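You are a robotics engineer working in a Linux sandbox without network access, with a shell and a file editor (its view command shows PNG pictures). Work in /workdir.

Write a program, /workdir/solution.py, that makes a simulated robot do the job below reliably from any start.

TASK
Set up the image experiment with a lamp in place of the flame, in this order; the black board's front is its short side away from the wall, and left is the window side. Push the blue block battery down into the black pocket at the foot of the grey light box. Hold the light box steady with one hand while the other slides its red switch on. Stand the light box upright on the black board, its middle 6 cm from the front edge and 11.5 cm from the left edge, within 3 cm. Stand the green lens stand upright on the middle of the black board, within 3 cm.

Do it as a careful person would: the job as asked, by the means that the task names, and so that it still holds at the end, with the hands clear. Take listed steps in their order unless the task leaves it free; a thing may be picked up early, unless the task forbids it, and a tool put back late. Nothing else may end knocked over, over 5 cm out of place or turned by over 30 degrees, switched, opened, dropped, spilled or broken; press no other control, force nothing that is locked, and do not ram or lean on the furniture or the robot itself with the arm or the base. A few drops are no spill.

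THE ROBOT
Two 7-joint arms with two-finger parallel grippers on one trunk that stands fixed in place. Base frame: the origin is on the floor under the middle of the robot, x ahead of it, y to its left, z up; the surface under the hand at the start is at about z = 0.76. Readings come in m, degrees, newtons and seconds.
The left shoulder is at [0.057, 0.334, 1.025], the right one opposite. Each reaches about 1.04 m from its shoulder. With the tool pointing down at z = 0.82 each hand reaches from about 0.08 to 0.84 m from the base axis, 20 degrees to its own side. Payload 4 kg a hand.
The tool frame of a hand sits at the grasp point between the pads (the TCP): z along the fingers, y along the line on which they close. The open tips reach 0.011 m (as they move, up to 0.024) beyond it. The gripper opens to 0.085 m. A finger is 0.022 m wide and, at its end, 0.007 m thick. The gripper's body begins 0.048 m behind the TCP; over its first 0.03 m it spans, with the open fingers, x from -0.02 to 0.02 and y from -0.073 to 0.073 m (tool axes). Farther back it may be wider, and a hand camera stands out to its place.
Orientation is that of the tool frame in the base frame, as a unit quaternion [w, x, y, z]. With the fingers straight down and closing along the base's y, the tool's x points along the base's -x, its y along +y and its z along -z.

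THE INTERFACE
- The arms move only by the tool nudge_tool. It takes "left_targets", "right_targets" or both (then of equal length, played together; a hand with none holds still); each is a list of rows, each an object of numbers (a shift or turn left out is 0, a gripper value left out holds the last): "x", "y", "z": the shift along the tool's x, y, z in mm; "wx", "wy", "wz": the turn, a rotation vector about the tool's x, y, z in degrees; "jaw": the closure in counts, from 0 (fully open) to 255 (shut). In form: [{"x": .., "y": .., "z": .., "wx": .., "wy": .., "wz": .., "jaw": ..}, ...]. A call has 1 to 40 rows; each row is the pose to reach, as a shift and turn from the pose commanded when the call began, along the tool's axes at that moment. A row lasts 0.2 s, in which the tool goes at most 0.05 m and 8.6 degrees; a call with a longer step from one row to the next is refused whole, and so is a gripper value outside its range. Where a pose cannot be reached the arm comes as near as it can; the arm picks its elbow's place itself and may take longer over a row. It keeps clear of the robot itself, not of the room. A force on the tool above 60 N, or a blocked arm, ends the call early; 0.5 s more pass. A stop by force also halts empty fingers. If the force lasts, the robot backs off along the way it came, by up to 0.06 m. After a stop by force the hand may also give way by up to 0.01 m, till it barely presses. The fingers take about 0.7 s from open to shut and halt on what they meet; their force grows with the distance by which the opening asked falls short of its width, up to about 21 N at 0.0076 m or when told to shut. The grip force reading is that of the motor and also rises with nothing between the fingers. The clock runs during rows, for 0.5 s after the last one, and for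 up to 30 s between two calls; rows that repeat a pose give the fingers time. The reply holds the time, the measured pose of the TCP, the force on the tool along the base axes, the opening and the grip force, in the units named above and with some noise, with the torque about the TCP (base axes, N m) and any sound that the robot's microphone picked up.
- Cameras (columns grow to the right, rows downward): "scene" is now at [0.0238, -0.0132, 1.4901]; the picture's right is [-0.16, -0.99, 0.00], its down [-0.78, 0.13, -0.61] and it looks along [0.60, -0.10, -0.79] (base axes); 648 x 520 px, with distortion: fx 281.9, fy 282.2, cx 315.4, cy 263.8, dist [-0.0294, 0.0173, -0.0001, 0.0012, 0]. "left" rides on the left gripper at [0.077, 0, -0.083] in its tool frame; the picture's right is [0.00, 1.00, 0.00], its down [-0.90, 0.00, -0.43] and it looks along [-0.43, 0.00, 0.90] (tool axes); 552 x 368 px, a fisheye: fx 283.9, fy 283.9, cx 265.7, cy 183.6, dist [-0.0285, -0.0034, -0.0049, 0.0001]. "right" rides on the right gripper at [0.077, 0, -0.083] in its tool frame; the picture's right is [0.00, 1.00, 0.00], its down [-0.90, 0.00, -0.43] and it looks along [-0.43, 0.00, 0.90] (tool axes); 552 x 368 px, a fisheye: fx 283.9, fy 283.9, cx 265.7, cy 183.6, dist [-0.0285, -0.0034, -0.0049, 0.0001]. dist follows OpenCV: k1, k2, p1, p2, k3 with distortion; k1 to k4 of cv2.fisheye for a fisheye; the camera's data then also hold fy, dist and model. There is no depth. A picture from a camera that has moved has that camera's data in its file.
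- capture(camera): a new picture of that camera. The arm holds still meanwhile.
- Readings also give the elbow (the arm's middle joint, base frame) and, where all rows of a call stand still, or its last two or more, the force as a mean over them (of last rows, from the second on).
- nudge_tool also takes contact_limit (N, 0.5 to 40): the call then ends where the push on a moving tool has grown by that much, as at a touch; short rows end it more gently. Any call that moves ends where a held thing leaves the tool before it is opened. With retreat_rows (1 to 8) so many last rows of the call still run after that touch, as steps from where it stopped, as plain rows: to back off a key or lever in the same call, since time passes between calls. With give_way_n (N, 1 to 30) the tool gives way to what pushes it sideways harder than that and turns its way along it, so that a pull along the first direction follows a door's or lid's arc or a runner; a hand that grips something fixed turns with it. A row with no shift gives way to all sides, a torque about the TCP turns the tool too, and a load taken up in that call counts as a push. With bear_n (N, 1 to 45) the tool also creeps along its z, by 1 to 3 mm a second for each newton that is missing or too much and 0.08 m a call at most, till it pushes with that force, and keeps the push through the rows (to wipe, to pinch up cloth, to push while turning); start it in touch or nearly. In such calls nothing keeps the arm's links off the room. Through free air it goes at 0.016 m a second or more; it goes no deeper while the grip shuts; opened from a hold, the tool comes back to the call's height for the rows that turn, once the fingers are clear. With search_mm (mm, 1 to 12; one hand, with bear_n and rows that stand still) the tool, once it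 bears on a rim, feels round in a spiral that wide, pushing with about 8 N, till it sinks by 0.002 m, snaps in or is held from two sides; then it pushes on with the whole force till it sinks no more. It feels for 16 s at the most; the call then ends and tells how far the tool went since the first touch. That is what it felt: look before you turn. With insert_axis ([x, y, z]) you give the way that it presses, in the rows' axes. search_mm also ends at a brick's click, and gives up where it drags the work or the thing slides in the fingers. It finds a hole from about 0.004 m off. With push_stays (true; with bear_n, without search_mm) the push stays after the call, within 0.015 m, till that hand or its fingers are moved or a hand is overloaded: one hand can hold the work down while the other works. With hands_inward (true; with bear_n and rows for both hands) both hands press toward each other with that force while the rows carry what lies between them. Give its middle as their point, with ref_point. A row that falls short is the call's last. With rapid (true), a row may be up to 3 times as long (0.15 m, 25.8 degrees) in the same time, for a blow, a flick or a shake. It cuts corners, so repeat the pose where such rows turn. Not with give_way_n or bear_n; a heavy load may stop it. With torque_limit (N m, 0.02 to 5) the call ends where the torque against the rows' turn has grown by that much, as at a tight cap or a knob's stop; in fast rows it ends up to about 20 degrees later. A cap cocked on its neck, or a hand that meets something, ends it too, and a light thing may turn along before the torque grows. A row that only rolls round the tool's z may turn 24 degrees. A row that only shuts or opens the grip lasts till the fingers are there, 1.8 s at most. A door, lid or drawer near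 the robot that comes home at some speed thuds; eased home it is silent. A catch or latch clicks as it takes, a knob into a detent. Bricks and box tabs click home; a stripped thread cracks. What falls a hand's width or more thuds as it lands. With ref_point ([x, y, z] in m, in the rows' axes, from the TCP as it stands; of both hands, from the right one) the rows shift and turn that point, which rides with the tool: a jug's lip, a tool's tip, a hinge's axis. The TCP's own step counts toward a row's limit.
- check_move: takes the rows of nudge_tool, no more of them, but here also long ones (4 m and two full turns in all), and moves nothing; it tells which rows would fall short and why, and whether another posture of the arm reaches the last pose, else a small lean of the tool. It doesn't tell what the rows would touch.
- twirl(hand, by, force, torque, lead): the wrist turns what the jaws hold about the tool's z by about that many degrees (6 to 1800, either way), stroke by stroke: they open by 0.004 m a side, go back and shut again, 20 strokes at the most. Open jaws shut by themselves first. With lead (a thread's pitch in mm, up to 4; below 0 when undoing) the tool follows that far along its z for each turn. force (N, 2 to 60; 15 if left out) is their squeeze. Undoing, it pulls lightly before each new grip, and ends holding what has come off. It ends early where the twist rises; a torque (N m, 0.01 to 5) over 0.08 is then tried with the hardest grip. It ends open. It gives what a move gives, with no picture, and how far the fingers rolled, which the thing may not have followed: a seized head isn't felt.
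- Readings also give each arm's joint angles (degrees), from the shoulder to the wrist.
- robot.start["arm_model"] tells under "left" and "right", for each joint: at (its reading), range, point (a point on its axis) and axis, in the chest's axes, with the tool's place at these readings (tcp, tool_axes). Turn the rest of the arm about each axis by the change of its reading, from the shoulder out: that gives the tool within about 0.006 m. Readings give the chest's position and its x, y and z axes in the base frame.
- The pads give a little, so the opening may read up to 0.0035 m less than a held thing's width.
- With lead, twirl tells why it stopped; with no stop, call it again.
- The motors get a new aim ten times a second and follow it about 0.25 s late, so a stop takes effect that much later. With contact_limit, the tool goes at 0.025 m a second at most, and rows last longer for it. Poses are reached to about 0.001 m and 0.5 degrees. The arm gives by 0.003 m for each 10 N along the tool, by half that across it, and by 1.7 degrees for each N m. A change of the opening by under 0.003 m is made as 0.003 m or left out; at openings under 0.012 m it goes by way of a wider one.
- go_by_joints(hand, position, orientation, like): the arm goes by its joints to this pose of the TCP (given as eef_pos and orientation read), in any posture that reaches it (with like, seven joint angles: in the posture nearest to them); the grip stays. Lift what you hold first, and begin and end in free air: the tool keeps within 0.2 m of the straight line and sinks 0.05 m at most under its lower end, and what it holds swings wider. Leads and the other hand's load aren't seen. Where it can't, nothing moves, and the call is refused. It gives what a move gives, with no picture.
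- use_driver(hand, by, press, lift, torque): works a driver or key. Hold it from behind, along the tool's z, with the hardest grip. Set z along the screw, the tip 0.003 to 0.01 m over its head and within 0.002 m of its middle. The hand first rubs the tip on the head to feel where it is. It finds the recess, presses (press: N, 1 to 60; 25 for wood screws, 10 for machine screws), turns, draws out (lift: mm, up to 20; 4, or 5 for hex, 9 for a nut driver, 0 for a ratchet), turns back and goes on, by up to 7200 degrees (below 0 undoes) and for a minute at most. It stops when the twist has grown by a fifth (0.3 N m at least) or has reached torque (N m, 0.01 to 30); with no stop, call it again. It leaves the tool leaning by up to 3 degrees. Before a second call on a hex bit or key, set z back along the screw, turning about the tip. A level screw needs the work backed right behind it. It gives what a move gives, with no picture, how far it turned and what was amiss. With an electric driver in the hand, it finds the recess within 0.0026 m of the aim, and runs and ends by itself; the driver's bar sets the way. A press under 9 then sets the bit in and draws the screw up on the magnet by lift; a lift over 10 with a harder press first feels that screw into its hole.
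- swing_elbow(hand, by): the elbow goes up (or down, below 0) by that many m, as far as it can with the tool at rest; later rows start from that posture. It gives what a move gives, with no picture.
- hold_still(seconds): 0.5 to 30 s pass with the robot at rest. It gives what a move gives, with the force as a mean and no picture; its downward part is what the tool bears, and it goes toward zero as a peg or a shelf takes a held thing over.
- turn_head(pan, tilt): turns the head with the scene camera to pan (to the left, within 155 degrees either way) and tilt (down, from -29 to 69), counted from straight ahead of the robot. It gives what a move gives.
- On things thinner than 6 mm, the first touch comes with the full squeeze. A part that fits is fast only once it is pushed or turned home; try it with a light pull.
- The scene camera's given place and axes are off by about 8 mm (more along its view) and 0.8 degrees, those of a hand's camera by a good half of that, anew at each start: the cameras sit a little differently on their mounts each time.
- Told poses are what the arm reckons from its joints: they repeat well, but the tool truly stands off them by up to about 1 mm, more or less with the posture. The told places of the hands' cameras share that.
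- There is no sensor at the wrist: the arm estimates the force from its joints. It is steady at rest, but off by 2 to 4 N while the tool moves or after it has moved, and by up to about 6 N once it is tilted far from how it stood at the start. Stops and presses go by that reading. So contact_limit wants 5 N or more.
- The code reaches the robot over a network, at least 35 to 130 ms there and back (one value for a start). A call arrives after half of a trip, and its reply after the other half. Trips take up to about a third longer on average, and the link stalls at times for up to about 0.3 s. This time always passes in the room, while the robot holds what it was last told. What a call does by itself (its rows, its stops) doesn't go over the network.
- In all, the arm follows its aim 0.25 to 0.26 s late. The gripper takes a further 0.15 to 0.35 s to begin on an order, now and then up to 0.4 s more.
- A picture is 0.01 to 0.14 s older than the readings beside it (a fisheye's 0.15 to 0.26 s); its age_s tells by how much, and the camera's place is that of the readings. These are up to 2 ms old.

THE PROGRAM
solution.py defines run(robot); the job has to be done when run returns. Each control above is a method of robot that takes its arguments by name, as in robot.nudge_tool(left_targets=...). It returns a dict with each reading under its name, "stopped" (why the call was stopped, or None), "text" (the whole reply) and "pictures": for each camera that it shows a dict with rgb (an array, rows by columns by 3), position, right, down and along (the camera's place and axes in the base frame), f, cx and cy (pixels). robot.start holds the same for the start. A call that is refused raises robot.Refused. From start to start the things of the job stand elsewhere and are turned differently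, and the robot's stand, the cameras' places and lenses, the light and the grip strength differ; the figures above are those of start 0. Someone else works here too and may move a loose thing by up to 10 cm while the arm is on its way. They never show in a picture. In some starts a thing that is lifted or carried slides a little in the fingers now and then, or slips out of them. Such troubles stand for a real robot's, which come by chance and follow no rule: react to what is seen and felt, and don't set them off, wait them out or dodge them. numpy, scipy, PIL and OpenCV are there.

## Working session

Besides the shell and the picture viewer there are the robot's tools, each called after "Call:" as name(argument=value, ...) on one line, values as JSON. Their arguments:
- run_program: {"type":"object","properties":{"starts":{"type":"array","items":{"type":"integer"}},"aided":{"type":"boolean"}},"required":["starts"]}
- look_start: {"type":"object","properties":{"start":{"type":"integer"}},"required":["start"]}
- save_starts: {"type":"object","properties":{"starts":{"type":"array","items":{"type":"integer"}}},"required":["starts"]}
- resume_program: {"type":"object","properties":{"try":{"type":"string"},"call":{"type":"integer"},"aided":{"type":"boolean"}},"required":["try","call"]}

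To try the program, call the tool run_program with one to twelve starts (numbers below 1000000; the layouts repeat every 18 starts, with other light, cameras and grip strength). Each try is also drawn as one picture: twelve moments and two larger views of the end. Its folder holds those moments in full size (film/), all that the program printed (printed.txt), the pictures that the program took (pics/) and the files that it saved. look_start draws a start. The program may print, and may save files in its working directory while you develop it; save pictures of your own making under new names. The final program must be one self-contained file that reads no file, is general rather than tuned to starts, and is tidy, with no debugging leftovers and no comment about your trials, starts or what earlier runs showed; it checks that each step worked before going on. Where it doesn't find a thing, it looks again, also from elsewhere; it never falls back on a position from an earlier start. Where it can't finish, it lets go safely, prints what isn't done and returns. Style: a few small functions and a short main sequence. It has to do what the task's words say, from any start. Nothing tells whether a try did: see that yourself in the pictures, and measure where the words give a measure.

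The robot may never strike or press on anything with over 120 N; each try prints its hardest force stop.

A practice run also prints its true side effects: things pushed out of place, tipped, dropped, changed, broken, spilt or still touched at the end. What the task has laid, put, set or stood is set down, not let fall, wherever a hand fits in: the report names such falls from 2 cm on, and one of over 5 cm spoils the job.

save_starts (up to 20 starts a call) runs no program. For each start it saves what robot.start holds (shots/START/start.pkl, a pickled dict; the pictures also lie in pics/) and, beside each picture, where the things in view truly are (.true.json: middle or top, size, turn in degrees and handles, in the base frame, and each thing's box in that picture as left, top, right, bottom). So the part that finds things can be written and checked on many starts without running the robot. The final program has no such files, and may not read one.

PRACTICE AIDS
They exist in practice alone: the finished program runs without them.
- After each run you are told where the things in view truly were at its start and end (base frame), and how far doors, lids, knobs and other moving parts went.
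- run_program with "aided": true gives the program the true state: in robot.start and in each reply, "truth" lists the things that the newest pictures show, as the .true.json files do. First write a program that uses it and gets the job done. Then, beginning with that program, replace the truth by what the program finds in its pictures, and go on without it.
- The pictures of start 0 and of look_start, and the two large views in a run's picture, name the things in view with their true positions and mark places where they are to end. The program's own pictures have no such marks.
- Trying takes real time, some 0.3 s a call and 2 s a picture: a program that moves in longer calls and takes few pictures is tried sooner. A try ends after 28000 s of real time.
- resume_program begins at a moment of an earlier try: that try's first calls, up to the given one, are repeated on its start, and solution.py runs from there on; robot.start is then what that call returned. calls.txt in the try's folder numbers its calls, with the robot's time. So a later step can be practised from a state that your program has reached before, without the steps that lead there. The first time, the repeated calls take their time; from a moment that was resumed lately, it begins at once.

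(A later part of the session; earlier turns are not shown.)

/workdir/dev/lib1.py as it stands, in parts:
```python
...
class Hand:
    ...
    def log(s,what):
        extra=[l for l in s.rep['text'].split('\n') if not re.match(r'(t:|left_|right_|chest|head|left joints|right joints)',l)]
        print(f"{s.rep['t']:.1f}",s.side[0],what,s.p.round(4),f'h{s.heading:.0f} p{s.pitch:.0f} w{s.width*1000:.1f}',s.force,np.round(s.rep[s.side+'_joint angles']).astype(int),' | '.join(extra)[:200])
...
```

Call:
run_program(starts=[1,2,3,4], aided=true)

```text
start 1: the program ran to its end; ended at 167 s after 138 calls; force stops 0; side effects: none; picture: runs/005_start1/film.png
truly, at the start (base frame, m): block battery middle [0.466, 0.035, 0.784], turned 146.0 degrees; light box battery well top [0.552, 0.207, 0.764], turned -100.0 degrees; light box middle [0.567, 0.204, 0.818], turned -100.0 degrees; light box switch middle [0.584, 0.209, 0.882], slid to 0.0 (shut 0.0, open 0.016); base board middle [0.813, -0.044, 0.768], turned -92.0 degrees; medium-focus convex lens stand middle [0.55, -0.25, 0.82], turned -90.0 degrees
truly, at the end (base frame, m): block battery middle [0.637, -0.04, 0.804], turned -90.0 degrees; light box battery well top [0.637, -0.039, 0.78], turned -90.0 degrees; light box middle [0.652, -0.039, 0.833], turned -90.0 degrees; light box switch middle [0.668, -0.047, 0.897], slid to 0.016 (shut 0.0, open 0.016); base board middle [0.813, -0.044, 0.768], turned -92.0 degrees; medium-focus convex lens stand middle [0.813, -0.044, 0.835], turned -91.0 degrees; concave lens stand middle [0.72, -0.25, 0.82], turned -90.0 degrees; lighter trigger middle [0.538, 0.566, 0.77], slid to -0.0 (shut 0.0, open 0.008); candle middle [0.68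, 0.39, 0.804], turned -70.0 degrees; gas lighter middle [0.543, 0.551, 0.77], turned -90.0 degrees; candle snuffer middle [0.629, 0.564, 0.774], turned -86.0 degrees
truly, parts that move: light box switch slides from 0 (shut) to 16 (open) mm: 0 at the start, 0 to 16 on the way, 16 at the end; lighter trigger slides from 0 (shut) to 8 (open) mm: -0 at the start, -0 to -0 on the way, -0 at the end; lens slit turns from 55 (shut) to 0 (open) degrees: 55 at the start, 55 to 55 on the way, 55 at the end
25 w60.4 [-0.1  0.9  3.9] [ 57  53  42  70 -28  45 -17] stopped in row 1 (left hand): the force on the tool changed by as much as was asked; the commanded pose now lies on the row's line, as far along as the tool got
140.7 l grip [ 0.6631 -0.0391  0.8801] h178 p-25 w85.1 [-0.2  1.1  4.1] [ 57  53  42  70 -28  45 -17] 
142.0 l move err 0.7 [ 0.6329 -0.0391  0.9608] h178 p-25 w85.1 [1.9 0.2 1.3] [ 61  46  46  69 -23  54 -20] 
   see light box ([0.652, -0.039, 0.833], -90.0, 0)
145.0 l move err 1.1 [0.4003 0.3505 1.0491] h178 p-25 w85.1 [-0.4 -0.5  0.4] [ 65 -24  48 123  30  52 -28] 
146.5 r move err 0.8 [ 0.5096 -0.2499  0.9793] h-180 p-10 w84.7 [-3.2 -0.9  1. ] [-34  36 -73  98  43  67 -49] 
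   see medium-focus convex lens stand ([0.55, -0.25, 0.82], -90.0, 0)
148.0 r move err 0.8 [ 0.5107 -0.2496  0.9802] h-180 p-35 w84.7 [0.8 2.1 1.2] [-38  17 -65 124  66  30 -75] 
   see medium-focus convex lens stand ([0.55, -0.25, 0.82], -90.0, 0)
149.2 r move err 0.7 [ 0.5194 -0.2504  0.9098] h-180 p-35 w84.7 [0.5 1.6 2.9] [ -21   24  -47  129   96   28 -105] 
   see medium-focus convex lens stand ([0.55, -0.25, 0.82], -90.0, 0)
150.4 r move err 0.7 [ 0.5453 -0.2494  0.8582] h-180 p-35 w84.7 [0.8 0.4 0.4] [ -18   36  -45  128  112   35 -118] 
152.4 r grip [ 0.5454 -0.2493  0.8589] h-180 p-35 w57.8 [1.1 0.7 2.7] [ -18   36  -45  128  112   35 -118] 
   see medium-focus convex lens stand ([0.55, -0.25, 0.82], -90.0, 0)
154.6 r move err 1.1 [ 0.5456 -0.2503  1.0185] h-180 p-35 w57.8 [ 1.5 -0.4  0.4] [-38  16 -63 114  51  34 -58] 
158.5 r move err 1.1 [ 0.8069 -0.0439  1.0188] h-182 p-35 w57.8 [0.7 2.9 1.6] [ 14  57 -46  41  63  67 -49] 
   see medium-focus convex lens stand ([0.812, -0.044, 0.98], -91.0, 0)
160.3 r move err 0.6 [ 0.807  -0.0441  0.8994] h-182 p-35 w57.8 [ 0.9 -0.9  2.1] [ 12  62 -43  55  70  55 -62] 
162.3 r move err 14.7 [ 0.8078 -0.0438  0.8741] h-182 p-35 w57.8 [0.9 1.8 3. ] [ 12  63 -41  56  70  52 -64] stopped in row 2 (right hand): the force on the tool changed by as much as was asked; the commanded pose now lies on the row's line, as far along as the tool got
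163.5 r grip [ 0.8078 -0.0438  0.874 ] h-182 p-35 w85.1 [1.2 1.7 2.8] [ 12  63 -41  56  70  52 -64] 
164.4 r move err 1.3 [ 0.767  -0.0446  0.9334] h-182 p-35 w85.1 [0.2 2.9 2.4] [ 11  55 -42  63  68  55 -66] 
   see medium-focus convex lens stand ([0.813, -0.044, 0.835], -91.0, 0)
166.6 r move err 0.7 [ 0.5496 -0.1495  1.1003] h-180 p-20 w85.1 [-1.3  0.3  1.8] [-15  27 -64  81  39  74 -51]

start 2: the program ran to its end; ended at 174 s after 139 calls; force stops 0; side effects: none; picture: runs/005_start2/film.png
truly, at the start (base frame, m): block battery middle [0.485, -0.113, 0.784], turned 119.0 degrees; light box battery well top [0.549, 0.122, 0.764], turned -21.0 degrees; light box middle [0.555, 0.136, 0.818], turned -21.0 degrees; light box switch middle [0.553, 0.154, 0.882], slid to 0.0 (shut 0.0, open 0.016); base board middle [0.813, -0.044, 0.768], turned -92.0 degrees; medium-focus convex lens stand middle [0.554, -0.242, 0.82], turned -158.0 degrees
truly, at the end (base frame, m): block battery middle [0.634, -0.04, 0.828], turned 88.0 degrees; light box battery well top [0.635, -0.039, 0.78], turned -92.0 degrees; light box middle [0.65, -0.039, 0.833], turned -92.0 degrees; light box switch middle [0.666, -0.048, 0.897], slid to 0.016 (shut 0.0, open 0.016); base board middle [0.813, -0.044, 0.768], turned -92.0 degrees; medium-focus convex lens stand middle [0.784, -0.072, 0.835], turned -93.0 degrees; concave lens stand middle [0.72, -0.25, 0.82], turned -90.0 degrees; lighter trigger middle [0.538, 0.566, 0.77], slid to -0.0 (shut 0.0, open 0.008); candle middle [0.68, 0.39, 0.804], turned -70.0 degrees; gas lighter middle [0.543, 0.551, 0.77], turned -90.0 degrees; candle snuffer middle [0.629, 0.564, 0.774], turned -86.0 degrees
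truly, parts that move: light box switch slides from 0 (shut) to 16 (open) mm: 0 at the start, 0 to 16 on the way, 16 at the end; lighter trigger slides from 0 (shut) to 8 (open) mm: -0 at the start, -0 to -0 on the way, -0 at the end; lens slit turns from 55 (shut) to 0 (open) degrees: 55 at the start, 55 to 55 on the way, 55 at the end
; the commanded pose now lies on the row's line, as far along as the tool got
146.0 l grip [ 0.6627 -0.0391  0.8803] h178 p-25 w85.2 [-0.4  1.5  2. ] [ 33  49  -8  68  29  46 -53] 
147.3 l move err 0.6 [ 0.6322 -0.0393  0.96  ] h178 p-25 w85.2 [-0.5  1.8  2.1] [ 34  41 -10  68  27  54 -52] 
   see light box ([0.65, -0.039, 0.833], -92.0, 0)
150.4 l move err 1.1 [0.4006 0.3508 1.0504] h178 p-25 w85.2 [0.3 1.7 3.5] [  0 -12   6 122  -4  46  10] 
153.0 r move err 0.5 [ 0.5391 -0.2044  0.9799] h-248 p-10 w85.2 [-0.2  0.1  1.5] [ 31  28  17  83   2  69 -85] 
   see medium-focus convex lens stand ([0.554, -0.242, 0.82], -158.0, 0)
154.4 r move err 1.3 [ 0.5381 -0.2058  0.9796] h-248 p-35 w85.2 [2.3 0.  0. ] [  50   33   25   86   23   69 -106] 
   see medium-focus convex lens stand ([0.554, -0.242, 0.82], -158.0, 0)
155.3 r move err 0.6 [ 0.5431 -0.2137  0.9102] h-248 p-35 w85.2 [1.8 0.4 1.2] [  49   39   25   92   23   59 -110] 
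   see medium-focus convex lens stand ([0.554, -0.242, 0.82], -158.0, 0)
156.5 r move err 0.6 [ 0.5527 -0.2374  0.8579] h-248 p-35 w85.2 [2.4 0.3 0.5] [  47   43   25   95   24   50 -111] 
158.3 r grip [ 0.5526 -0.2373  0.8583] h-248 p-35 w57.6 [ 2.4 -0.1  0.7] [  47   43   26   95   24   50 -111] 
   see medium-focus convex lens stand ([0.555, -0.242, 0.82], -158.0, 0)
160.7 r move err 0.5 [ 0.5525 -0.2377  1.0185] h-248 p-35 w57.6 [ 1.8  0.3 -0.6] [  47   30   26   84   23   71 -100] 
164.9 r move err 1.4 [ 0.8077 -0.0441  1.0199] h-182 p-35 w57.6 [ 2.2 -2.1  0.9] [ 28  51   1  43  19  56 -35] 
   see medium-focus convex lens stand ([0.813, -0.043, 0.982], -92.0, 0)
167.0 r move err 1.5 [ 0.808  -0.0444  0.8985] h-182 p-35 w1.2 [ 1.8 -0.8  1.1] [ 29  55   4  55  21  40 -42] stopped in row 6 (right hand): the held thing left the tool; the commanded pose is now the measured one
168.5 r move err 30.3 [ 0.8084 -0.0445  0.8888] h-182 p-36 w0.0 [1.8 0.1 2.2] [ 29  56   5  56  21  38 -43] stopped in row 2 (right hand): the force on the tool changed by as much as was asked; the commanded pose now lies on the row's line, as far along as the tool got
170.2 r grip [ 0.808  -0.0444  0.8887] h-182 p-35 w84.8 [ 1.6 -1.1  2. ] [ 29  56   4  56  20  39 -42] 
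171.3 r move err 0.8 [ 0.7677 -0.0443  0.948 ] h-182 p-35 w84.8 [ 2.3 -1.   1.8] [ 31  47   5  63  21  41 -43] 
   see medium-focus convex lens stand ([0.784, -0.072, 0.835], -93.0, 0)
174.2 r move err 0.5 [ 0.5497 -0.1496  1.1   ] h-180 p-20 w84.8 [ 1.8 -0.9  1.7] [ 23  15  -2  82  10  65 -28]

start 3: the program ran to its end; ended at 173 s after 140 calls; force stops 0; side effects: none; picture: runs/005_start3/film.png
truly, at the start (base frame, m): block battery middle [0.438, 0.127, 0.784], turned -28.0 degrees; light box battery well top [0.546, 0.204, 0.764], turned -79.0 degrees; light box middle [0.561, 0.207, 0.818], turned -79.0 degrees; light box switch middle [0.576, 0.218, 0.882], slid to 0.0 (shut 0.0, open 0.016); base board middle [0.789, -0.062, 0.768], turned 93.0 degrees; medium-focus convex lens stand middle [0.55, -0.25, 0.82], turned -90.0 degrees
truly, at the end (base frame, m): block battery middle [0.612, -0.072, 0.804], turned -86.0 degrees; light box battery well top [0.613, -0.071, 0.78], turned -87.0 degrees; light box middle [0.628, -0.07, 0.833], turned -87.0 degrees; light box switch middle [0.645, -0.077, 0.897], slid to 0.016 (shut 0.0, open 0.016); base board middle [0.789, -0.062, 0.768], turned 93.0 degrees; medium-focus convex lens stand middle [0.789, -0.062, 0.835], turned -87.0 degrees; concave lens stand middle [0.72, -0.25, 0.82], turned -90.0 degrees; lighter trigger middle [0.538, 0.566, 0.77], slid to -0.0 (shut 0.0, open 0.008); candle middle [0.68, 0.39, 0.804], turned -70.0 degrees; gas lighter middle [0.543, 0.551, 0.77], turned -90.0 degrees; candle snuffer middle [0.629, 0.564, 0.774], turned -86.0 degrees
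truly, parts that move: light box switch slides from 0 (shut) to 16 (open) mm: 0 at the start, 0 to 16 on the way, 16 at the end; lighter trigger slides from 0 (shut) to 8 (open) mm: -0 at the start, -0 to -0 on the way, -0 at the end; lens slit turns from 55 (shut) to 0 (open) degrees: 55 at the start, 55 to 55 on the way, 55 at the end
1 [ 0.7  1.  -0.3] [ 44  50   4  66  20  48 -56] stopped in row 1 (left hand): the force on the tool changed by as much as was asked; the commanded pose now lies on the row's line, as far along as the tool got
145.7 l grip [ 0.639  -0.0701  0.8806] h183 p-25 w85.3 [ 0.4  1.  -0.1] [ 44  50   4  66  20  48 -56] 
146.8 l move err 0.5 [ 0.6089 -0.0704  0.9602] h183 p-25 w85.3 [-0.1  0.6  0.8] [ 46  42   3  65  19  56 -55] 
   see light box ([0.628, -0.07, 0.833], -87.0, 0)
150.7 l move err 3.2 [0.4011 0.3495 1.053 ] h183 p-25 w85.3 [ 0.3 -0.4 -0.8] [ 21 -13  19 122   9  46  -9] 
152.0 r move err 1.0 [ 0.5103 -0.2498  0.9809] h-180 p-10 w85.0 [ 0.2 -0.8  0.8] [  6  17  -7  99   5  54 -15] 
   see medium-focus convex lens stand ([0.55, -0.25, 0.82], -90.0, 0)
153.6 r move err 0.8 [ 0.5095 -0.2502  0.9794] h-180 p-35 w85.0 [-0.1 -1.4 -0.5] [ 19   7   2 125  33  17 -45] 
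   see medium-focus convex lens stand ([0.55, -0.25, 0.82], -90.0, 0)
154.8 r move err 0.9 [ 0.5198 -0.2491  0.9099] h-180 p-35 w85.0 [ 0.7 -1.3  0.2] [ 39  18  30 131  46  -2 -60] 
   see medium-focus convex lens stand ([0.55, -0.25, 0.82], -90.0, 0)
156.0 r move err 1.9 [ 0.546  -0.2515  0.8574] h-180 p-35 w85.0 [-0.4  0.  -1.4] [ 42  30  37 130  42 -14 -58] 
157.9 r grip [ 0.5452 -0.2514  0.8586] h-180 p-35 w57.6 [-0.1  0.4 -1.6] [ 42  30  37 130  42 -14 -58] 
   see medium-focus convex lens stand ([0.55, -0.251, 0.82], -90.0, 0)
160.2 r move err 0.9 [ 0.5455 -0.2506  1.0187] h-180 p-35 w57.6 [-0.9 -0.7 -1.5] [  3   8 -12 115  24  25 -34] 
164.0 r move err 0.8 [ 0.7841 -0.0618  1.0179] h-177 p-35 w57.6 [ 0.4 -0.7 -2. ] [ 20  45 -13  55  30  50 -36] 
   see medium-focus convex lens stand ([0.789, -0.062, 0.979], -87.0, 0)
166.0 r move err 1.0 [ 0.7841 -0.0627  0.8974] h-177 p-35 w57.6 [ 0.2 -0.9 -1.9] [ 22  51  -7  66  33  34 -45] 
168.1 r move err 16.2 [ 0.7845 -0.0628  0.8736] h-177 p-35 w57.6 [ 0.3 -0.7  0.1] [ 22  52  -7  68  35  31 -47] stopped in row 2 (right hand): the force on the tool changed by as much as was asked; the commanded pose now lies on the row's line, as far along as the tool got
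169.4 r grip [ 0.7843 -0.0626  0.8733] h-177 p-35 w85.3 [ 0.3 -0.5 -0.5] [ 22  52  -7  68  35  31 -47] 
170.4 r move err 0.6 [ 0.7439 -0.0625  0.9329] h-177 p-35 w85.3 [ 0.7  0.1 -1.5] [ 23  44  -7  74  34  34 -48] 
   see medium-focus convex lens stand ([0.789, -0.062, 0.835], -87.0, 0)
172.5 r move err 1.2 [ 0.5504 -0.149   1.1006] h-180 p-20 w85.3 [-1.   0.  -1.4] [ 13  16 -17  81  16  66 -33]

start 4: the program ran to its end; ended at 174 s after 139 calls; force stops 0; side effects: none; picture: runs/005_start4/film.png
truly, at the start (base frame, m): block battery middle [0.285, -0.01, 0.784], turned 37.0 degrees; light box battery well top [0.522, 0.097, 0.764], turned -115.0 degrees; light box middle [0.535, 0.091, 0.818], turned -115.0 degrees; light box switch middle [0.553, 0.091, 0.882], slid to 0.0 (shut 0.0, open 0.016); base board middle [0.813, -0.044, 0.768], turned -92.0 degrees; medium-focus convex lens stand middle [0.541, -0.27, 0.82], turned -25.0 degrees
truly, at the end (base frame, m): block battery middle [0.638, -0.038, 0.804], turned -89.0 degrees; light box battery well top [0.637, -0.038, 0.78], turned -92.0 degrees; light box middle [0.652, -0.038, 0.833], turned -92.0 degrees; light box switch middle [0.668, -0.046, 0.897], slid to 0.016 (shut 0.0, open 0.016); base board middle [0.813, -0.044, 0.768], turned -92.0 degrees; medium-focus convex lens stand middle [0.815, -0.044, 0.835], turned -92.0 degrees; concave lens stand middle [0.72, -0.25, 0.82], turned -90.0 degrees; lighter trigger middle [0.538, 0.566, 0.77], slid to -0.0 (shut 0.0, open 0.008); candle middle [0.68, 0.39, 0.804], turned -70.0 degrees; gas lighter middle [0.543, 0.551, 0.77], turned -90.0 degrees; candle snuffer middle [0.629, 0.564, 0.774], turned -86.0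 degrees
truly, parts that move: light box switch slides from 0 (shut) to 16 (open) mm: 0 at the start, 0 to 16 on the way, 16 at the end; lighter trigger slides from 0 (shut) to 8 (open) mm: -0 at the start, -0 to -0 on the way, -0 at the end; lens slit turns from 55 (shut) to 0 (open) degrees: 55 at the start, 55 to 55 on the way, 55 at the end
78 p-25 w60.3 [ 1.2  0.1 -3. ] [ 39  48   2  68  18  44 -47] stopped in row 1 (left hand): the force on the tool changed by as much as was asked; the commanded pose now lies on the row's line, as far along as the tool got
145.2 l grip [ 0.6633 -0.0391  0.8808] h178 p-25 w85.2 [ 1.2 -0.1 -3. ] [ 39  48   2  68  18  44 -47] 
146.5 l move err 0.8 [ 0.6329 -0.0384  0.9607] h178 p-25 w85.2 [ 2.   0.4 -1.4] [ 40  41   2  68  18  52 -46] 
   see light box ([0.652, -0.038, 0.833], -92.0, 0)
150.5 l move err 2.1 [0.4005 0.3486 1.0515] h178 p-25 w85.2 [ 0.8 -1.6 -2.5] [ 14 -13  16 122   2  45   3] 
153.0 r move err 0.6 [ 0.5242 -0.306   0.9805] h-115 p-10 w84.9 [-1.4  2.5  2. ] [-10  22  -9  92  -7  62  70] 
   see medium-focus convex lens stand ([0.541, -0.27, 0.82], -25.0, 0)
154.5 r move err 0.4 [ 0.5239 -0.3059  0.98  ] h-115 p-35 w84.9 [0.9 2.9 1.7] [-33  23 -18 103 -35  54 102] 
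   see medium-focus convex lens stand ([0.541, -0.27, 0.82], -25.0, 0)
155.5 r move err 1.2 [ 0.5284 -0.2968  0.9089] h-115 p-35 w84.9 [0.3 0.9 2. ] [-32  30 -20 108 -38  43 109] 
   see medium-focus convex lens stand ([0.541, -0.27, 0.82], -25.0, 0)
156.7 r move err 0.9 [ 0.5388 -0.2751  0.8587] h-115 p-35 w84.9 [0.2 1.6 1.4] [-30  37 -22 110 -40  34 112] 
158.5 r grip [ 0.5385 -0.275   0.8588] h-115 p-35 w57.9 [0.  1.7 1.1] [-30  37 -22 110 -40  34 112] 
   see medium-focus convex lens stand ([0.542, -0.27, 0.82], -26.0, 0)
160.9 r move err 0.7 [ 0.5382 -0.2755  1.0191] h-115 p-35 w57.9 [ 0.2  2.1 -1.4] [-29  21 -19  98 -33  58  94] 
165.0 r move err 1.7 [ 0.8089 -0.0445  1.0178] h-182 p-35 w57.9 [-1.2  1.8  2.2] [ 36  52  29  43 -10  56 -23] 
   see medium-focus convex lens stand ([0.815, -0.045, 0.98], -93.0, 0)
167.0 r move err 1.5 [ 0.8083 -0.0433  0.8985] h-182 p-35 w57.9 [-0.5  1.7  3.3] [ 38  57  28  56 -10  39 -24] 
168.9 r move err 14.2 [ 0.8089 -0.044   0.8727] h-182 p-35 w57.9 [-1.   2.1  3.5] [ 38  59  28  57 -10  36 -25] stopped in row 2 (right hand): the force on the tool changed by as much as was asked; the commanded pose now lies on the row's line, as far along as the tool got
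170.1 r grip [ 0.8089 -0.044   0.8727] h-182 p-35 w85.2 [-1.1  2.1  2.9] [ 38  59  28  57 -10  36 -25] 
171.2 r move err 0.8 [ 0.7685 -0.0439  0.932 ] h-182 p-35 w85.2 [-0.9  2.   2.6] [ 42  50  29  64  -8  38 -25] 
   see medium-focus convex lens stand ([0.815, -0.044, 0.835], -92.0, 0)
173.6 r move err 2.4 [ 0.5494 -0.1482  1.1014] h-180 p-20 w85.2 [0.8 1.4 1.7] [ 46  16  29  82  -1  65 -19]
```

```bash
cd /workdir; cat > dev/inhand.py <<'E'
import pickle,sys,numpy as np
for run in sys.argv[1:]:
    print(run)
    for i,e in enumerate(pickle.load(open(run+'/log.pkl','rb'))):
        if e['tag']=='held':
            T={t['name']:t for t in e['truth']}
            n=min((k for k in T if 'centre' in T[k] and 'size' in T[k]),key=lambda k:np.linalg.norm(np.array(T[k]['centre'])-e['p']))
            t=T[n]; print('  ',i,n[:10],(e['R'].T@(np.array(t['centre'])-e['p'])*1000).round(0),t['yaw'],t['tilt'],'w%.1f'%(e['width']*1000))
E
python3 dev/inhand.py runs/005_start2 runs/005_start4; grep -n -E "left the tool|heard|reach" runs/005_start*/printed.txt | cut -c1-250; sed -n 1,22p runs/005_start2/printed.txt | cut -c1-110
```

```text
runs/005_start2
   4 block batt [ 0. -1. 27.] 119.0 0 w26.4
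   5 block batt [-2.  2. 48.] 119.0 0 w0.0
   10 light box [13. -0. 47.] -21.0 0 w60.1
   11 light box [13. -0. 47.] -90.0 0 w60.1
   19 block batt [-0.  1. 24.] 119.0 0 w31.6
   20 block batt [-1.  1. 23.] 94.0 83 w31.6
   24 block batt [11.  0. 32.] 90.0 90 w26.4
   25 block batt [10.  1. 32.] 90.0 169 w26.4
   26 block batt [10.  1. 32.] 90.0 169 w26.4
   27 block batt [10.  1. 32.] 90.0 169 w26.4
   28 block batt [10.  1. 32.] 90.0 169 w26.4
   29 block batt [11.  1. 32.] 90.0 170 w26.4
   40 light box [-31.   1.  37.] -89.0 0 w60.1
   41 light box [-30.   1.  37.] -91.0 0 w60.1
   46 medium-foc [-18.  -0.  34.] -158.0 0 w57.6
   47 medium-foc [-18.  -1.  34.] -92.0 0 w57.6
runs/005_start4
   4 block batt [ 0. -1. 27.] 37.0 0 w26.4
   5 block batt [ 0. -0. 29.] -90.0 0 w26.4
   10 light box [-13.  -1.  47.] -115.0 0 w60.0
   11 light box [-4. -1. 69.] -92.0 0 w60.3
   19 block batt [-2.  0. 24.] -90.0 0 w26.4
   20 block batt [-2.  0. 23.] -90.0 89 w26.4
   24 block batt [ 4.  0. 33.] -91.0 90 w26.4
   25 block batt [ 4.  1. 34.] -90.0 179 w26.4
   26 block batt [ 4.  0. 34.] -90.0 179 w26.4
   27 block batt [ 4.  0. 34.] -90.0 179 w26.4
   28 block batt [ 4.  0. 33.] -90.0 179 w26.4
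   29 light box [-25.  -1.  18.] -92.0 0 w26.4
   40 light box [-30.  -1.  39.] -89.0 0 w60.3
   41 light box [-30.  -0.  39.] -91.0 0 w60.3
   46 medium-foc [-17.   1.  35.] -26.0 0 w57.9
   47 medium-foc [-17.   0.  34.] -93.0 0 w57.9
runs/005_start1/printed.txt:88:104.3 r move err 38.8 [0.4016 0.104  0.9503] h-0 p5 w30.4 [-0.7  0.4 -1.5] [ 40  38 -25  74  21  70 112] right hand out of reach, approached as far as the arm can: row 2 (row 2: the arm would meet the other arm; short b
runs/005_start1/printed.txt:91:110.7 r move err 2.5 [0.4218 0.1135 0.9027] h0 p5 w20.9 [-0.3  5.6 -2.1] [ 32  47 -42  74  36  68 104] heard: click
runs/005_start1/printed.txt:93:114.7 r move err 10.2 [0.4227 0.115  0.9529] h-0 p5 w20.5 [-0.9 -0.5  1. ] [  24   74 -107   68   86  111   85] right hand out of reach, approached as far as the arm can: row 2 (row 2: the arm would meet the other arm; 
runs/005_start2/printed.txt:13:17.0 r move err 166.6 [ 0.4771 -0.1083  0.8317] h-143 p-0 w0.0 [ 1.3 -0.9  0.2] [  8  41 -30  98  25  49 -12] stopped in row 2 (right hand): the held thing left the tool; the commanded pose is now the measured one
runs/005_start2/printed.txt:50:72.0 r move err 43.3 [ 0.489  -0.105   0.8516] h-0 p-48 w50.4 [-2.1  0.  -0.2] [  8  78 -48  36  20 118 141] right hand out of reach, approached as far as the arm can: row 4 (row 4: joint 6 at its end (1 is at the shoul
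runs/005_start2/printed.txt:64:88.1 r move err 11.5 [ 0.5239 -0.1257  0.827 ] h0 p-44 w50.1 [-1.  -0.8 -0.2] [  9  79 -42  29  20 118 149] right hand out of reach, approached as far as the arm can: row 4 (row 4: joint 6 at its end (1 is at the should
runs/005_start2/printed.txt:91:118.7 r move err 2.5 [0.4211 0.1133 0.9028] h-0 p-0 w21.2 [0.3 4.8 0.3] [ 34  47 -34  70  25  70 112] heard: click
runs/005_start2/printed.txt:126:167.0 r move err 1.5 [ 0.808  -0.0444  0.8985] h-182 p-35 w1.2 [ 1.8 -0.8  1.1] [ 29  55   4  55  21  40 -42] stopped in row 6 (right hand): the held thing left the tool; the commanded pose is now the measured one
runs/005_start3/printed.txt:91:118.3 r move err 2.4 [0.4214 0.1163 0.9031] h-0 p-0 w20.9 [1.  6.6 1. ] [ 29  50 -46  70  35  73 106] heard: click
runs/005_start4/printed.txt:91:118.3 r move err 2.6 [0.4213 0.1115 0.9032] h-0 p0 w21.3 [0.3 6.5 0.1] [ 32  47 -38  71  28  70 110] heard: click
2.1 l move err 1.0 [0.3991 0.4004 1.0497] h30 p-0 w85.2 [-2.  -0.5 -0.6] [-17   6  -5  99   0  75 161] 
8.4 r move err 0.6 [ 0.3596 -0.0999  1.1005] h-180 p0 w85.2 [ 0.8 -0.5  0.8] [ 13  11 -30  86   5  85 -43] 
10.3 r move err 1.3 [ 0.4857 -0.1119  0.9298] h-151 p-0 w50.4 [-0.4 -0.7  0.9] [  7  33 -32  90  18  63 -14] 
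   see block battery ([0.485, -0.113, 0.784], 119.0, 0)
11.0 r move err 0.4 [ 0.4851 -0.1126  0.93  ] h-151 p-0 w50.4 [0.1 0.1 0.7] [  7  33 -32  90  18  63 -14] 
   see block battery ([0.485, -0.113, 0.784], 119.0, 0)
12.2 r move err 0.7 [ 0.4846 -0.1134  0.8496] h-151 p0 w50.4 [-0.6 -0.8  0.5] [  9  39 -28  96  22  51 -17] 
   see block battery ([0.485, -0.113, 0.784], 119.0, 0)
13.0 r move err 0.4 [ 0.4849 -0.1133  0.8103] h-151 p0 w50.4 [ 0.  -0.7  1.3] [ 10  43 -27  98  26  46 -20] 
14.8 r grip [ 0.485  -0.1134  0.8108] h-151 p0 w26.4 [ 0.3 -0.4  1.7] [ 10  42 -27  98  26  46 -20] 
   see block battery ([0.485, -0.113, 0.784], 119.0, 0)
15.8 r move err 0.5 [ 0.4847 -0.1132  0.8303] h-151 p-0 w26.4 [ 0.1 -0.6 -0.8] [  9  41 -28  97  24  48 -18] 
17.0 r move err 166.6 [ 0.4771 -0.1083  0.8317] h-143 p-0 w0.0 [ 1.3 -0.9  0.2] [  8  41 -30  98  25  49 -12] 
   see block battery ([0.477, -0.111, 0.784], 119.0, 0)
18.3 r move err 162.0 [ 0.4706 -0.1034  0.8329] h-143 p-0 w0.0 [0.5 0.1 2.7] [  9  40 -30  98  25  48 -13] sto
20.1 r grip [ 0.4699 -0.1043  0.8299] h-142 p-0 w50.4 [0.4 0.2 1.1] [  9  40 -30  99  26  48 -13] 
21.6 r move err 1.0 [ 0.3301 -0.0307  0.8907] h-143 p-0 w50.4 [ 0.7 -0.1  0. ] [ 24  28 -33 107  20  50 -30] 
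26.3 r move err 0.9 [ 0.3304 -0.0292  0.8897] h-0 p-0 w50.4 [ 0.2 -0.4  0.9] [  4  45 -71 106  47  65  87] 
   see block battery ([0.485, -0.126, 0.784], 119.0, 0)
28.1 r move err 1.0 [ 0.3296 -0.2004  1.0008] h0 p0 w50.4 [-0.8  0.4  0.4] [ -41   35 -101  112   36   78  109
30.3 l move err 0.5 [0.5598 0.1483 0.9796] h69 p0 w85.2 [-1.1  0.8  1.3] [16 33 -7 73  4 74 88] 
   see light box ([0.555, 0.136, 0.818], -21.0, 0)
```

```bash
cd /workdir; cat > dev/vis0.py <<'E'
import numpy as np, cv2, pickle, itertools
from scipy.spatial.transform import Rotation as Rot
from scipy.spatial import ConvexHull
from scipy.optimize import least_squares
from scipy.ndimage import map_coordinates
def Rz(d): return Rot.from_euler('z',d,degrees=True).as_matrix()
def Rx(d): return Rot.from_euler('x',d,degrees=True).as_matrix()
GAMMA=1.0
class View:
    def __init__(s,pic):
        s.rgb=pic['rgb']; s.p0=np.array(pic['position']); s.R0=Rot.from_matrix(np.c_[pic['right'],pic['down'],pic['along']]).as_matrix()
        s.f=np.array([pic['f'],pic['fy']]); s.c=np.array([pic['cx'],pic['cy']]); s.k=np.array(pic['dist'])
        im=cv2.GaussianBlur((s.rgb/255.).astype(np.float32)**GAMMA,(0,0),0.7)
        g=im.min(2); white=np.median(im[g>np.percentile(g,60)],axis=0); s.im=im/white
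        s.mount(np.zeros(6))
    def mount(s,m):
        s.p=s.p0+s.R0@m[:3]; s.R=s.R0@Rot.from_rotvec(m[3:]).as_matrix(); return s
    def project(s,P):
        q=(P-s.p)@s.R; r=np.hypot(q[...,0],q[...,1])+1e-12; t=np.arctan2(r,q[...,2])
        d=t*np.polyval(np.r_[s.k[::-1],1],t*t)
        return s.c+s.f*q[...,:2]*(d/r)[...,None]
    def sample(s,uv):
        uv=uv.astype(np.float32); return cv2.remap(s.im,uv[...,0],uv[...,1],cv2.INTER_CUBIC,borderMode=cv2.BORDER_REPLICATE)
DARK=np.array([-1,-1,-1])/3.; LIGHT=-DARK; RED=np.array([1,-.5,-.5]); GREEN=np.array([-1,.7,-.4])
def block(lo,hi,r=0):
    lo,hi=np.array(lo)/1000,np.array(hi)/1000; c=(lo+hi)/2; h=(hi-lo)/2; r=r/1000*0.586
    S=np.array(list(itertools.product((-1,1),repeat=3)))
    return np.concatenate([c+S*(h-r*(1-e)) for e in np.eye(3)]) if r else c+S*h
def disc(c,r,h,axis,n=16):
    a=np.arange(n)*2*np.pi/n; P=np.array([[r*np.cos(t),r*np.sin(t),z] for z in(-h/2,h/2) for t in a])
    if axis==1: P=P[:,[0,2,1]]
    return (P+c)/1000
class Part:
    def __init__(s,V,tone,solid=True):
        s.V=V; s.tone=tone; s.eq=np.unique(ConvexHull(V).equations.round(7),axis=0); s.solid=solid
    def hides(s,eye,P):
        den=(P-eye)@s.eq[:,:3].T; t=-(s.eq[:,:3]@eye+s.eq[:,3])/np.where(den==0,1e-12,den)
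        enter=np.where(den<0,t,-np.inf).max(1)
        return (enter<np.where(den>=0,t,np.inf).min(1))&(enter<0.997)
def outline(parts,eye,spacing=0.003):
    """returns list of (part, i, j, frac)"""
    out=[]
    for k,part in enumerate(parts):
        d=part.V-eye; w=d.mean(0); w/=np.linalg.norm(w); u=np.cross(w,[0.3,0.5,0.81]); u/=np.linalg.norm(u); v=np.cross(w,u)
        q=np.c_[d@u,d@v]/(d@w)[:,None]
        idx=cv2.convexHull((q*1000).astype(np.float32),returnPoints=False)[:,0]
        A,B=idx,np.roll(idx,-1); L=np.linalg.norm(np.cross(part.V[B]-part.V[A],w),axis=1); cum=np.r_[0,np.cumsum(L)]
        s=np.arange(spacing/2,cum[-1],spacing); e=np.searchsorted(cum,s)-1; f=(s-cum[e])/L[e]
        P=part.V[A[e]]*(1-f[:,None])+part.V[B[e]]*f[:,None]
        ok=np.ones(len(P),bool)
        for m,o in enumerate(parts):
            if m!=k and o.solid: ok&=~o.hides(eye,P)
        out.append((A[e][ok],B[e][ok],f[ok]))
    return out
def points(parts,ol):
    P=np.concatenate([p.V[a]*(1-f[:,None])+p.V[b]*f[:,None] for p,(a,b,f) in zip(parts,ol)])
    D=np.concatenate([p.V[b]-p.V[a] for p,(a,b,f) in zip(parts,ol)])
    T=np.concatenate([np.tile(p.tone,(len(a),1)) for p,(a,b,f) in zip(parts,ol)])
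    return P,D/np.linalg.norm(D,axis=1)[:,None],T
def match(view,parts,R,p,reach):
    ol=outline(parts,(view.p-p)@R); P,D,T=points(parts,ol)
    uv=view.project(P@R.T+p); t=view.project((P+D*1e-4)@R.T+p)-uv; t/=np.linalg.norm(t,axis=1)[:,None]; n=np.c_[t[:,1],-t[:,0]]
    s=np.arange(-reach-1,reach+1.01,0.5)
    prof=np.einsum('nsc,nc->ns',view.sample(uv[:,None]+n[:,None]*s[None,:,None]),T)
    g=(prof[:,:-2]-prof[:,2:]); s=s[1:-1]
    j=np.clip(np.argmax(g*np.exp(-0.5*(s/(reach*0.8))**2),1),1,len(s)-2); i=np.arange(len(j))
    for _ in range(3): j=np.clip(j+np.argmax(np.c_[g[i,j-1],g[i,j],g[i,j+1]],1)-1,1,len(s)-2)
    a,b,c=g[i,j-1],g[i,j],g[i,j+1]; off=s[j]+0.5*np.clip(0.5*(a-c)/np.minimum(a-2*b+c,-1e-6),-1,1)
    w=np.clip((b-0.02)/0.05,0,1)*(b>=a)*(b>=c)*(uv[:,1]<view.rgb.shape[0]-3)*(uv[:,1]>3)
    return ol,uv+n*off[:,None],n,w
def draw(view,parts,R,p,sc=4,half=70,extra=None):
    ol=outline(parts,(view.p-p)@R,0.001); P,D,T=points(parts,ol); uv=view.project(P@R.T+p); c=(uv.min(0)+uv.max(0))/2
    half=max(np.ptp(uv,axis=0).max()/2*1.15,20); sc=220/half
    M=np.array([[sc,0,220-sc*c[0]],[0,sc,220-sc*c[1]]]); im=cv2.warpAffine(((view.rgb/255.)**0.7*255).astype(np.uint8),M,(440,440),flags=cv2.INTER_CUBIC)
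    for q in uv@M[:,:2].T+M[:,2]: cv2.circle(im,(int(q[0]*16),int(q[1]*16)),10,(255,255,0),-1,cv2.LINE_AA,4)
    return im
def sheet(ims,f,cols=4):
    ims=list(ims); ims+=[np.zeros_like(ims[0])]*(-len(ims)%cols)
    cv2.imwrite(f,np.vstack([np.hstack(ims[i:i+cols]) for i in range(0,len(ims),cols)])[...,::-1])
E
cat > dev/fitbox.py <<'E'
import sys; sys.path.insert(0,'dev')
import vis0
from vis0 import *
vis0.GAMMA=float(sys.argv[1])
names='r pw pd ph sw sd sy sh lw l0 l1 ww w0 w1'.split()
g=np.array([2.5,17.3,41.5,28,7,6.5,2,128,26,66,104,22,62,108.])
def model(g,on=0):
    r,pw,pd,ph,sw,sd,sy,sh,lw,l0,l1,ww,w0,w1=g; x=8 if on else -8
    return [Part(block((-30,-15,0),(30,15,116),r),DARK),Part(block((-pw,-pd,0),(pw,-15,ph),1),DARK),Part(block((x-sw,sy-sd,116),(x+sw,sy+sd,sh),2),RED),
      Part(block((-lw,-15.2,l0),(lw,-15.1,l1)),LIGHT,False),Part(block((-ww,15.1,w0),(ww,15.6,w1)),DARK,False)]
class V_:
    def __init__(s,V,t): s.V=V; s.tone=t
groups=[]
for st in (1,2,3,4):
    log=pickle.load(open(f'runs/005_start{st}/log.pkl','rb'))
    for side,idx in (('right',range(12,17)),('left',(7,8,9))):
        es=[log[i] for i in idx]; assert all(e['side']==side for e in es)
        t=[t for t in es[0]['truth'] if t['name']=='light box'][0]
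        c=np.array(t['centre'])+Rz(t['yaw'])@[0,0.0135,0]
        groups.append(dict(views=[View(e['pic']) for e in es],x=np.r_[c[:2],0.76,t['yaw'],np.zeros(6)],true=np.r_[c[:2],0.76,t['yaw']],name=(st,side)))
for it,reach in enumerate((14,10,6,4,3,2.5,2.5)):
    parts=model(g)
    for G in groups:
        x=G['x']; G['m']=[match(v.mount(x[4:]),parts,Rz(x[3]),x[:3],reach) for v in G['views']]
    def res(G,x,parts):
        out=[]
        for v,(ol,q,n,w) in zip(G['views'],G['m']):
            P=points(parts,ol)[0]; out.append(w*((v.mount(x[4:]).project(P@Rz(x[3]).T+x[:3])-q)*n).sum(1))
        return np.concatenate(out+[x[4:7]/0.004,x[7:]/0.008,[(x[2]-0.76)/0.0003]])
    for G in groups:
        G['x']=least_squares(lambda x:res(G,x,parts),G['x'],loss='cauchy',f_scale=reach/5,x_scale=np.r_[.001,.001,.001,1,.001,.001,.001,.01,.01,.01]).x
    if it>=2:
        g=least_squares(lambda g:(lambda P:np.concatenate([res(G,G['x'],P) for G in groups]))(model(g)),g,loss='cauchy',f_scale=reach/5,diff_step=1e-3,max_nfev=6).x
print(dict(zip(names,g.round(1))))
parts=model(g)
for G in groups:
    x=G['x']; r=res(G,x,parts); print(G['name'],((x[:4]-G['true'])*[1000,1000,1000,1]).round(1),(x[4:7]*1000).round(1),np.degrees(x[7:]).round(2),np.median(abs(r[r!=0])).round(2))
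sheet([draw(v,parts,Rz(G['x'][3]),G['x'][:3]) for G in groups[:2] for v in G['views']],'pics/a.png')
pickle.dump({G['name']:G['x'][4:] for G in groups},open('dev/mounts.pkl','wb'))
E
time python3 dev/fitbox.py 2.2; python3 dev/fitbox.py 1.0
```

```text
{'r': np.float64(3.1), 'pw': np.float64(17.7), 'pd': np.float64(41.8), 'ph': np.float64(29.2), 'sw': np.float64(6.8), 'sd': np.float64(5.6), 'sy': np.float64(3.2), 'sh': np.float64(128.3), 'lw': np.float64(25.1), 'l0': np.float64(67.1), 'l1': np.float64(103.2), 'ww': np.float64(22.4), 'w0': np.float64(68.2), 'w1': np.float64(112.8)}
(1, 'right') [-0.2  0.6 -1.3 -0.1] [ 1.5 -1.4 -0.2] [ 0.73  0.82 -0.23] 0.39
(1, 'left') [-3.6 -1.7 -0.  -0.5] [ 0.   0.5 -6.1] [-0.32 -0.25 -0.06] 0.1
(2, 'right') [ 0.4 -0.9 -0.6  0.2] [-1.5 -1.7  3.8] [ 0.44  0.71 -0.39] 0.29
(2, 'left') [ 8.1 13.3 -0.  -0. ] [-0.2 17.7  0.9] [0.45 0.16 0.13] 0.29
(3, 'right') [ 0.2  1.5 -1.5 -0.1] [-4.  -1.4  1.9] [ 0.17  0.62 -0.25] 0.21
(3, 'left') [-1.5 -3.6 -0.   0.6] [ 0.2  0.4 -2. ] [-0.43 -0.08 -0.01] 0.27
(4, 'right') [-0.8 -0.1 -1.2 -0.6] [ 2.  -1.7  1.3] [0.4  0.33 1.1 ] 0.24
(4, 'left') [ 58.  123.2   0.   -0.5] [-142.4   -0.4    2.6] [0.45 0.07 0.01] 0.15
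{'r': np.float64(3.4), 'pw': np.float64(17.6), 'pd': np.float64(41.5), 'ph': np.float64(28.2), 'sw': np.float64(6.9), 'sd': np.float64(5.7), 'sy': np.float64(3.1), 'sh': np.float64(127.7), 'lw': np.float64(25.4), 'l0': np.float64(66.5), 'l1': np.float64(103.6), 'ww': np.float64(22.3), 'w0': np.float64(68.2), 'w1': np.float64(112.7)}
(1, 'right') [ 0.1  0.8 -0.8 -0.1] [ 1.6 -1.8 -1.3] [ 0.6   0.86 -0.21] 0.39
(1, 'left') [-3.8 -1.6 -0.  -0.5] [-0.1  0.4 -6.8] [-0.39 -0.24 -0.05] 0.14
(2, 'right') [ 0.3 -0.7 -0.9  0.3] [-2.2 -1.9  3.6] [ 0.47  0.92 -0.45] 0.31
(2, 'left') [ 36.9  -6.5  -0.  -29.3] [ 0.3 19.6  0.6] [  0.48 -11.37  26.55] 0.42
(3, 'right') [ 0.3  1.6 -1.6 -0.1] [-3.8 -1.5  1.4] [ 0.15  0.6  -0.18] 0.23
(3, 'left') [-1.5 -3.4 -0.   0.6] [ 0.2  0.4 -2.4] [-0.44 -0.14 -0.03] 0.33
(4, 'right') [-0.8  0.  -1.5 -0.5] [ 1.8 -1.7  1. ] [0.47 0.39 1.01] 0.28
(4, 'left') [ 55.  116.9   0.   -0.6] [-135.4   -0.6    1.9] [0.38 0.07 0.  ] 0.2
real	0m8.600s
user	0m8.825s
sys	0m0.443s
```

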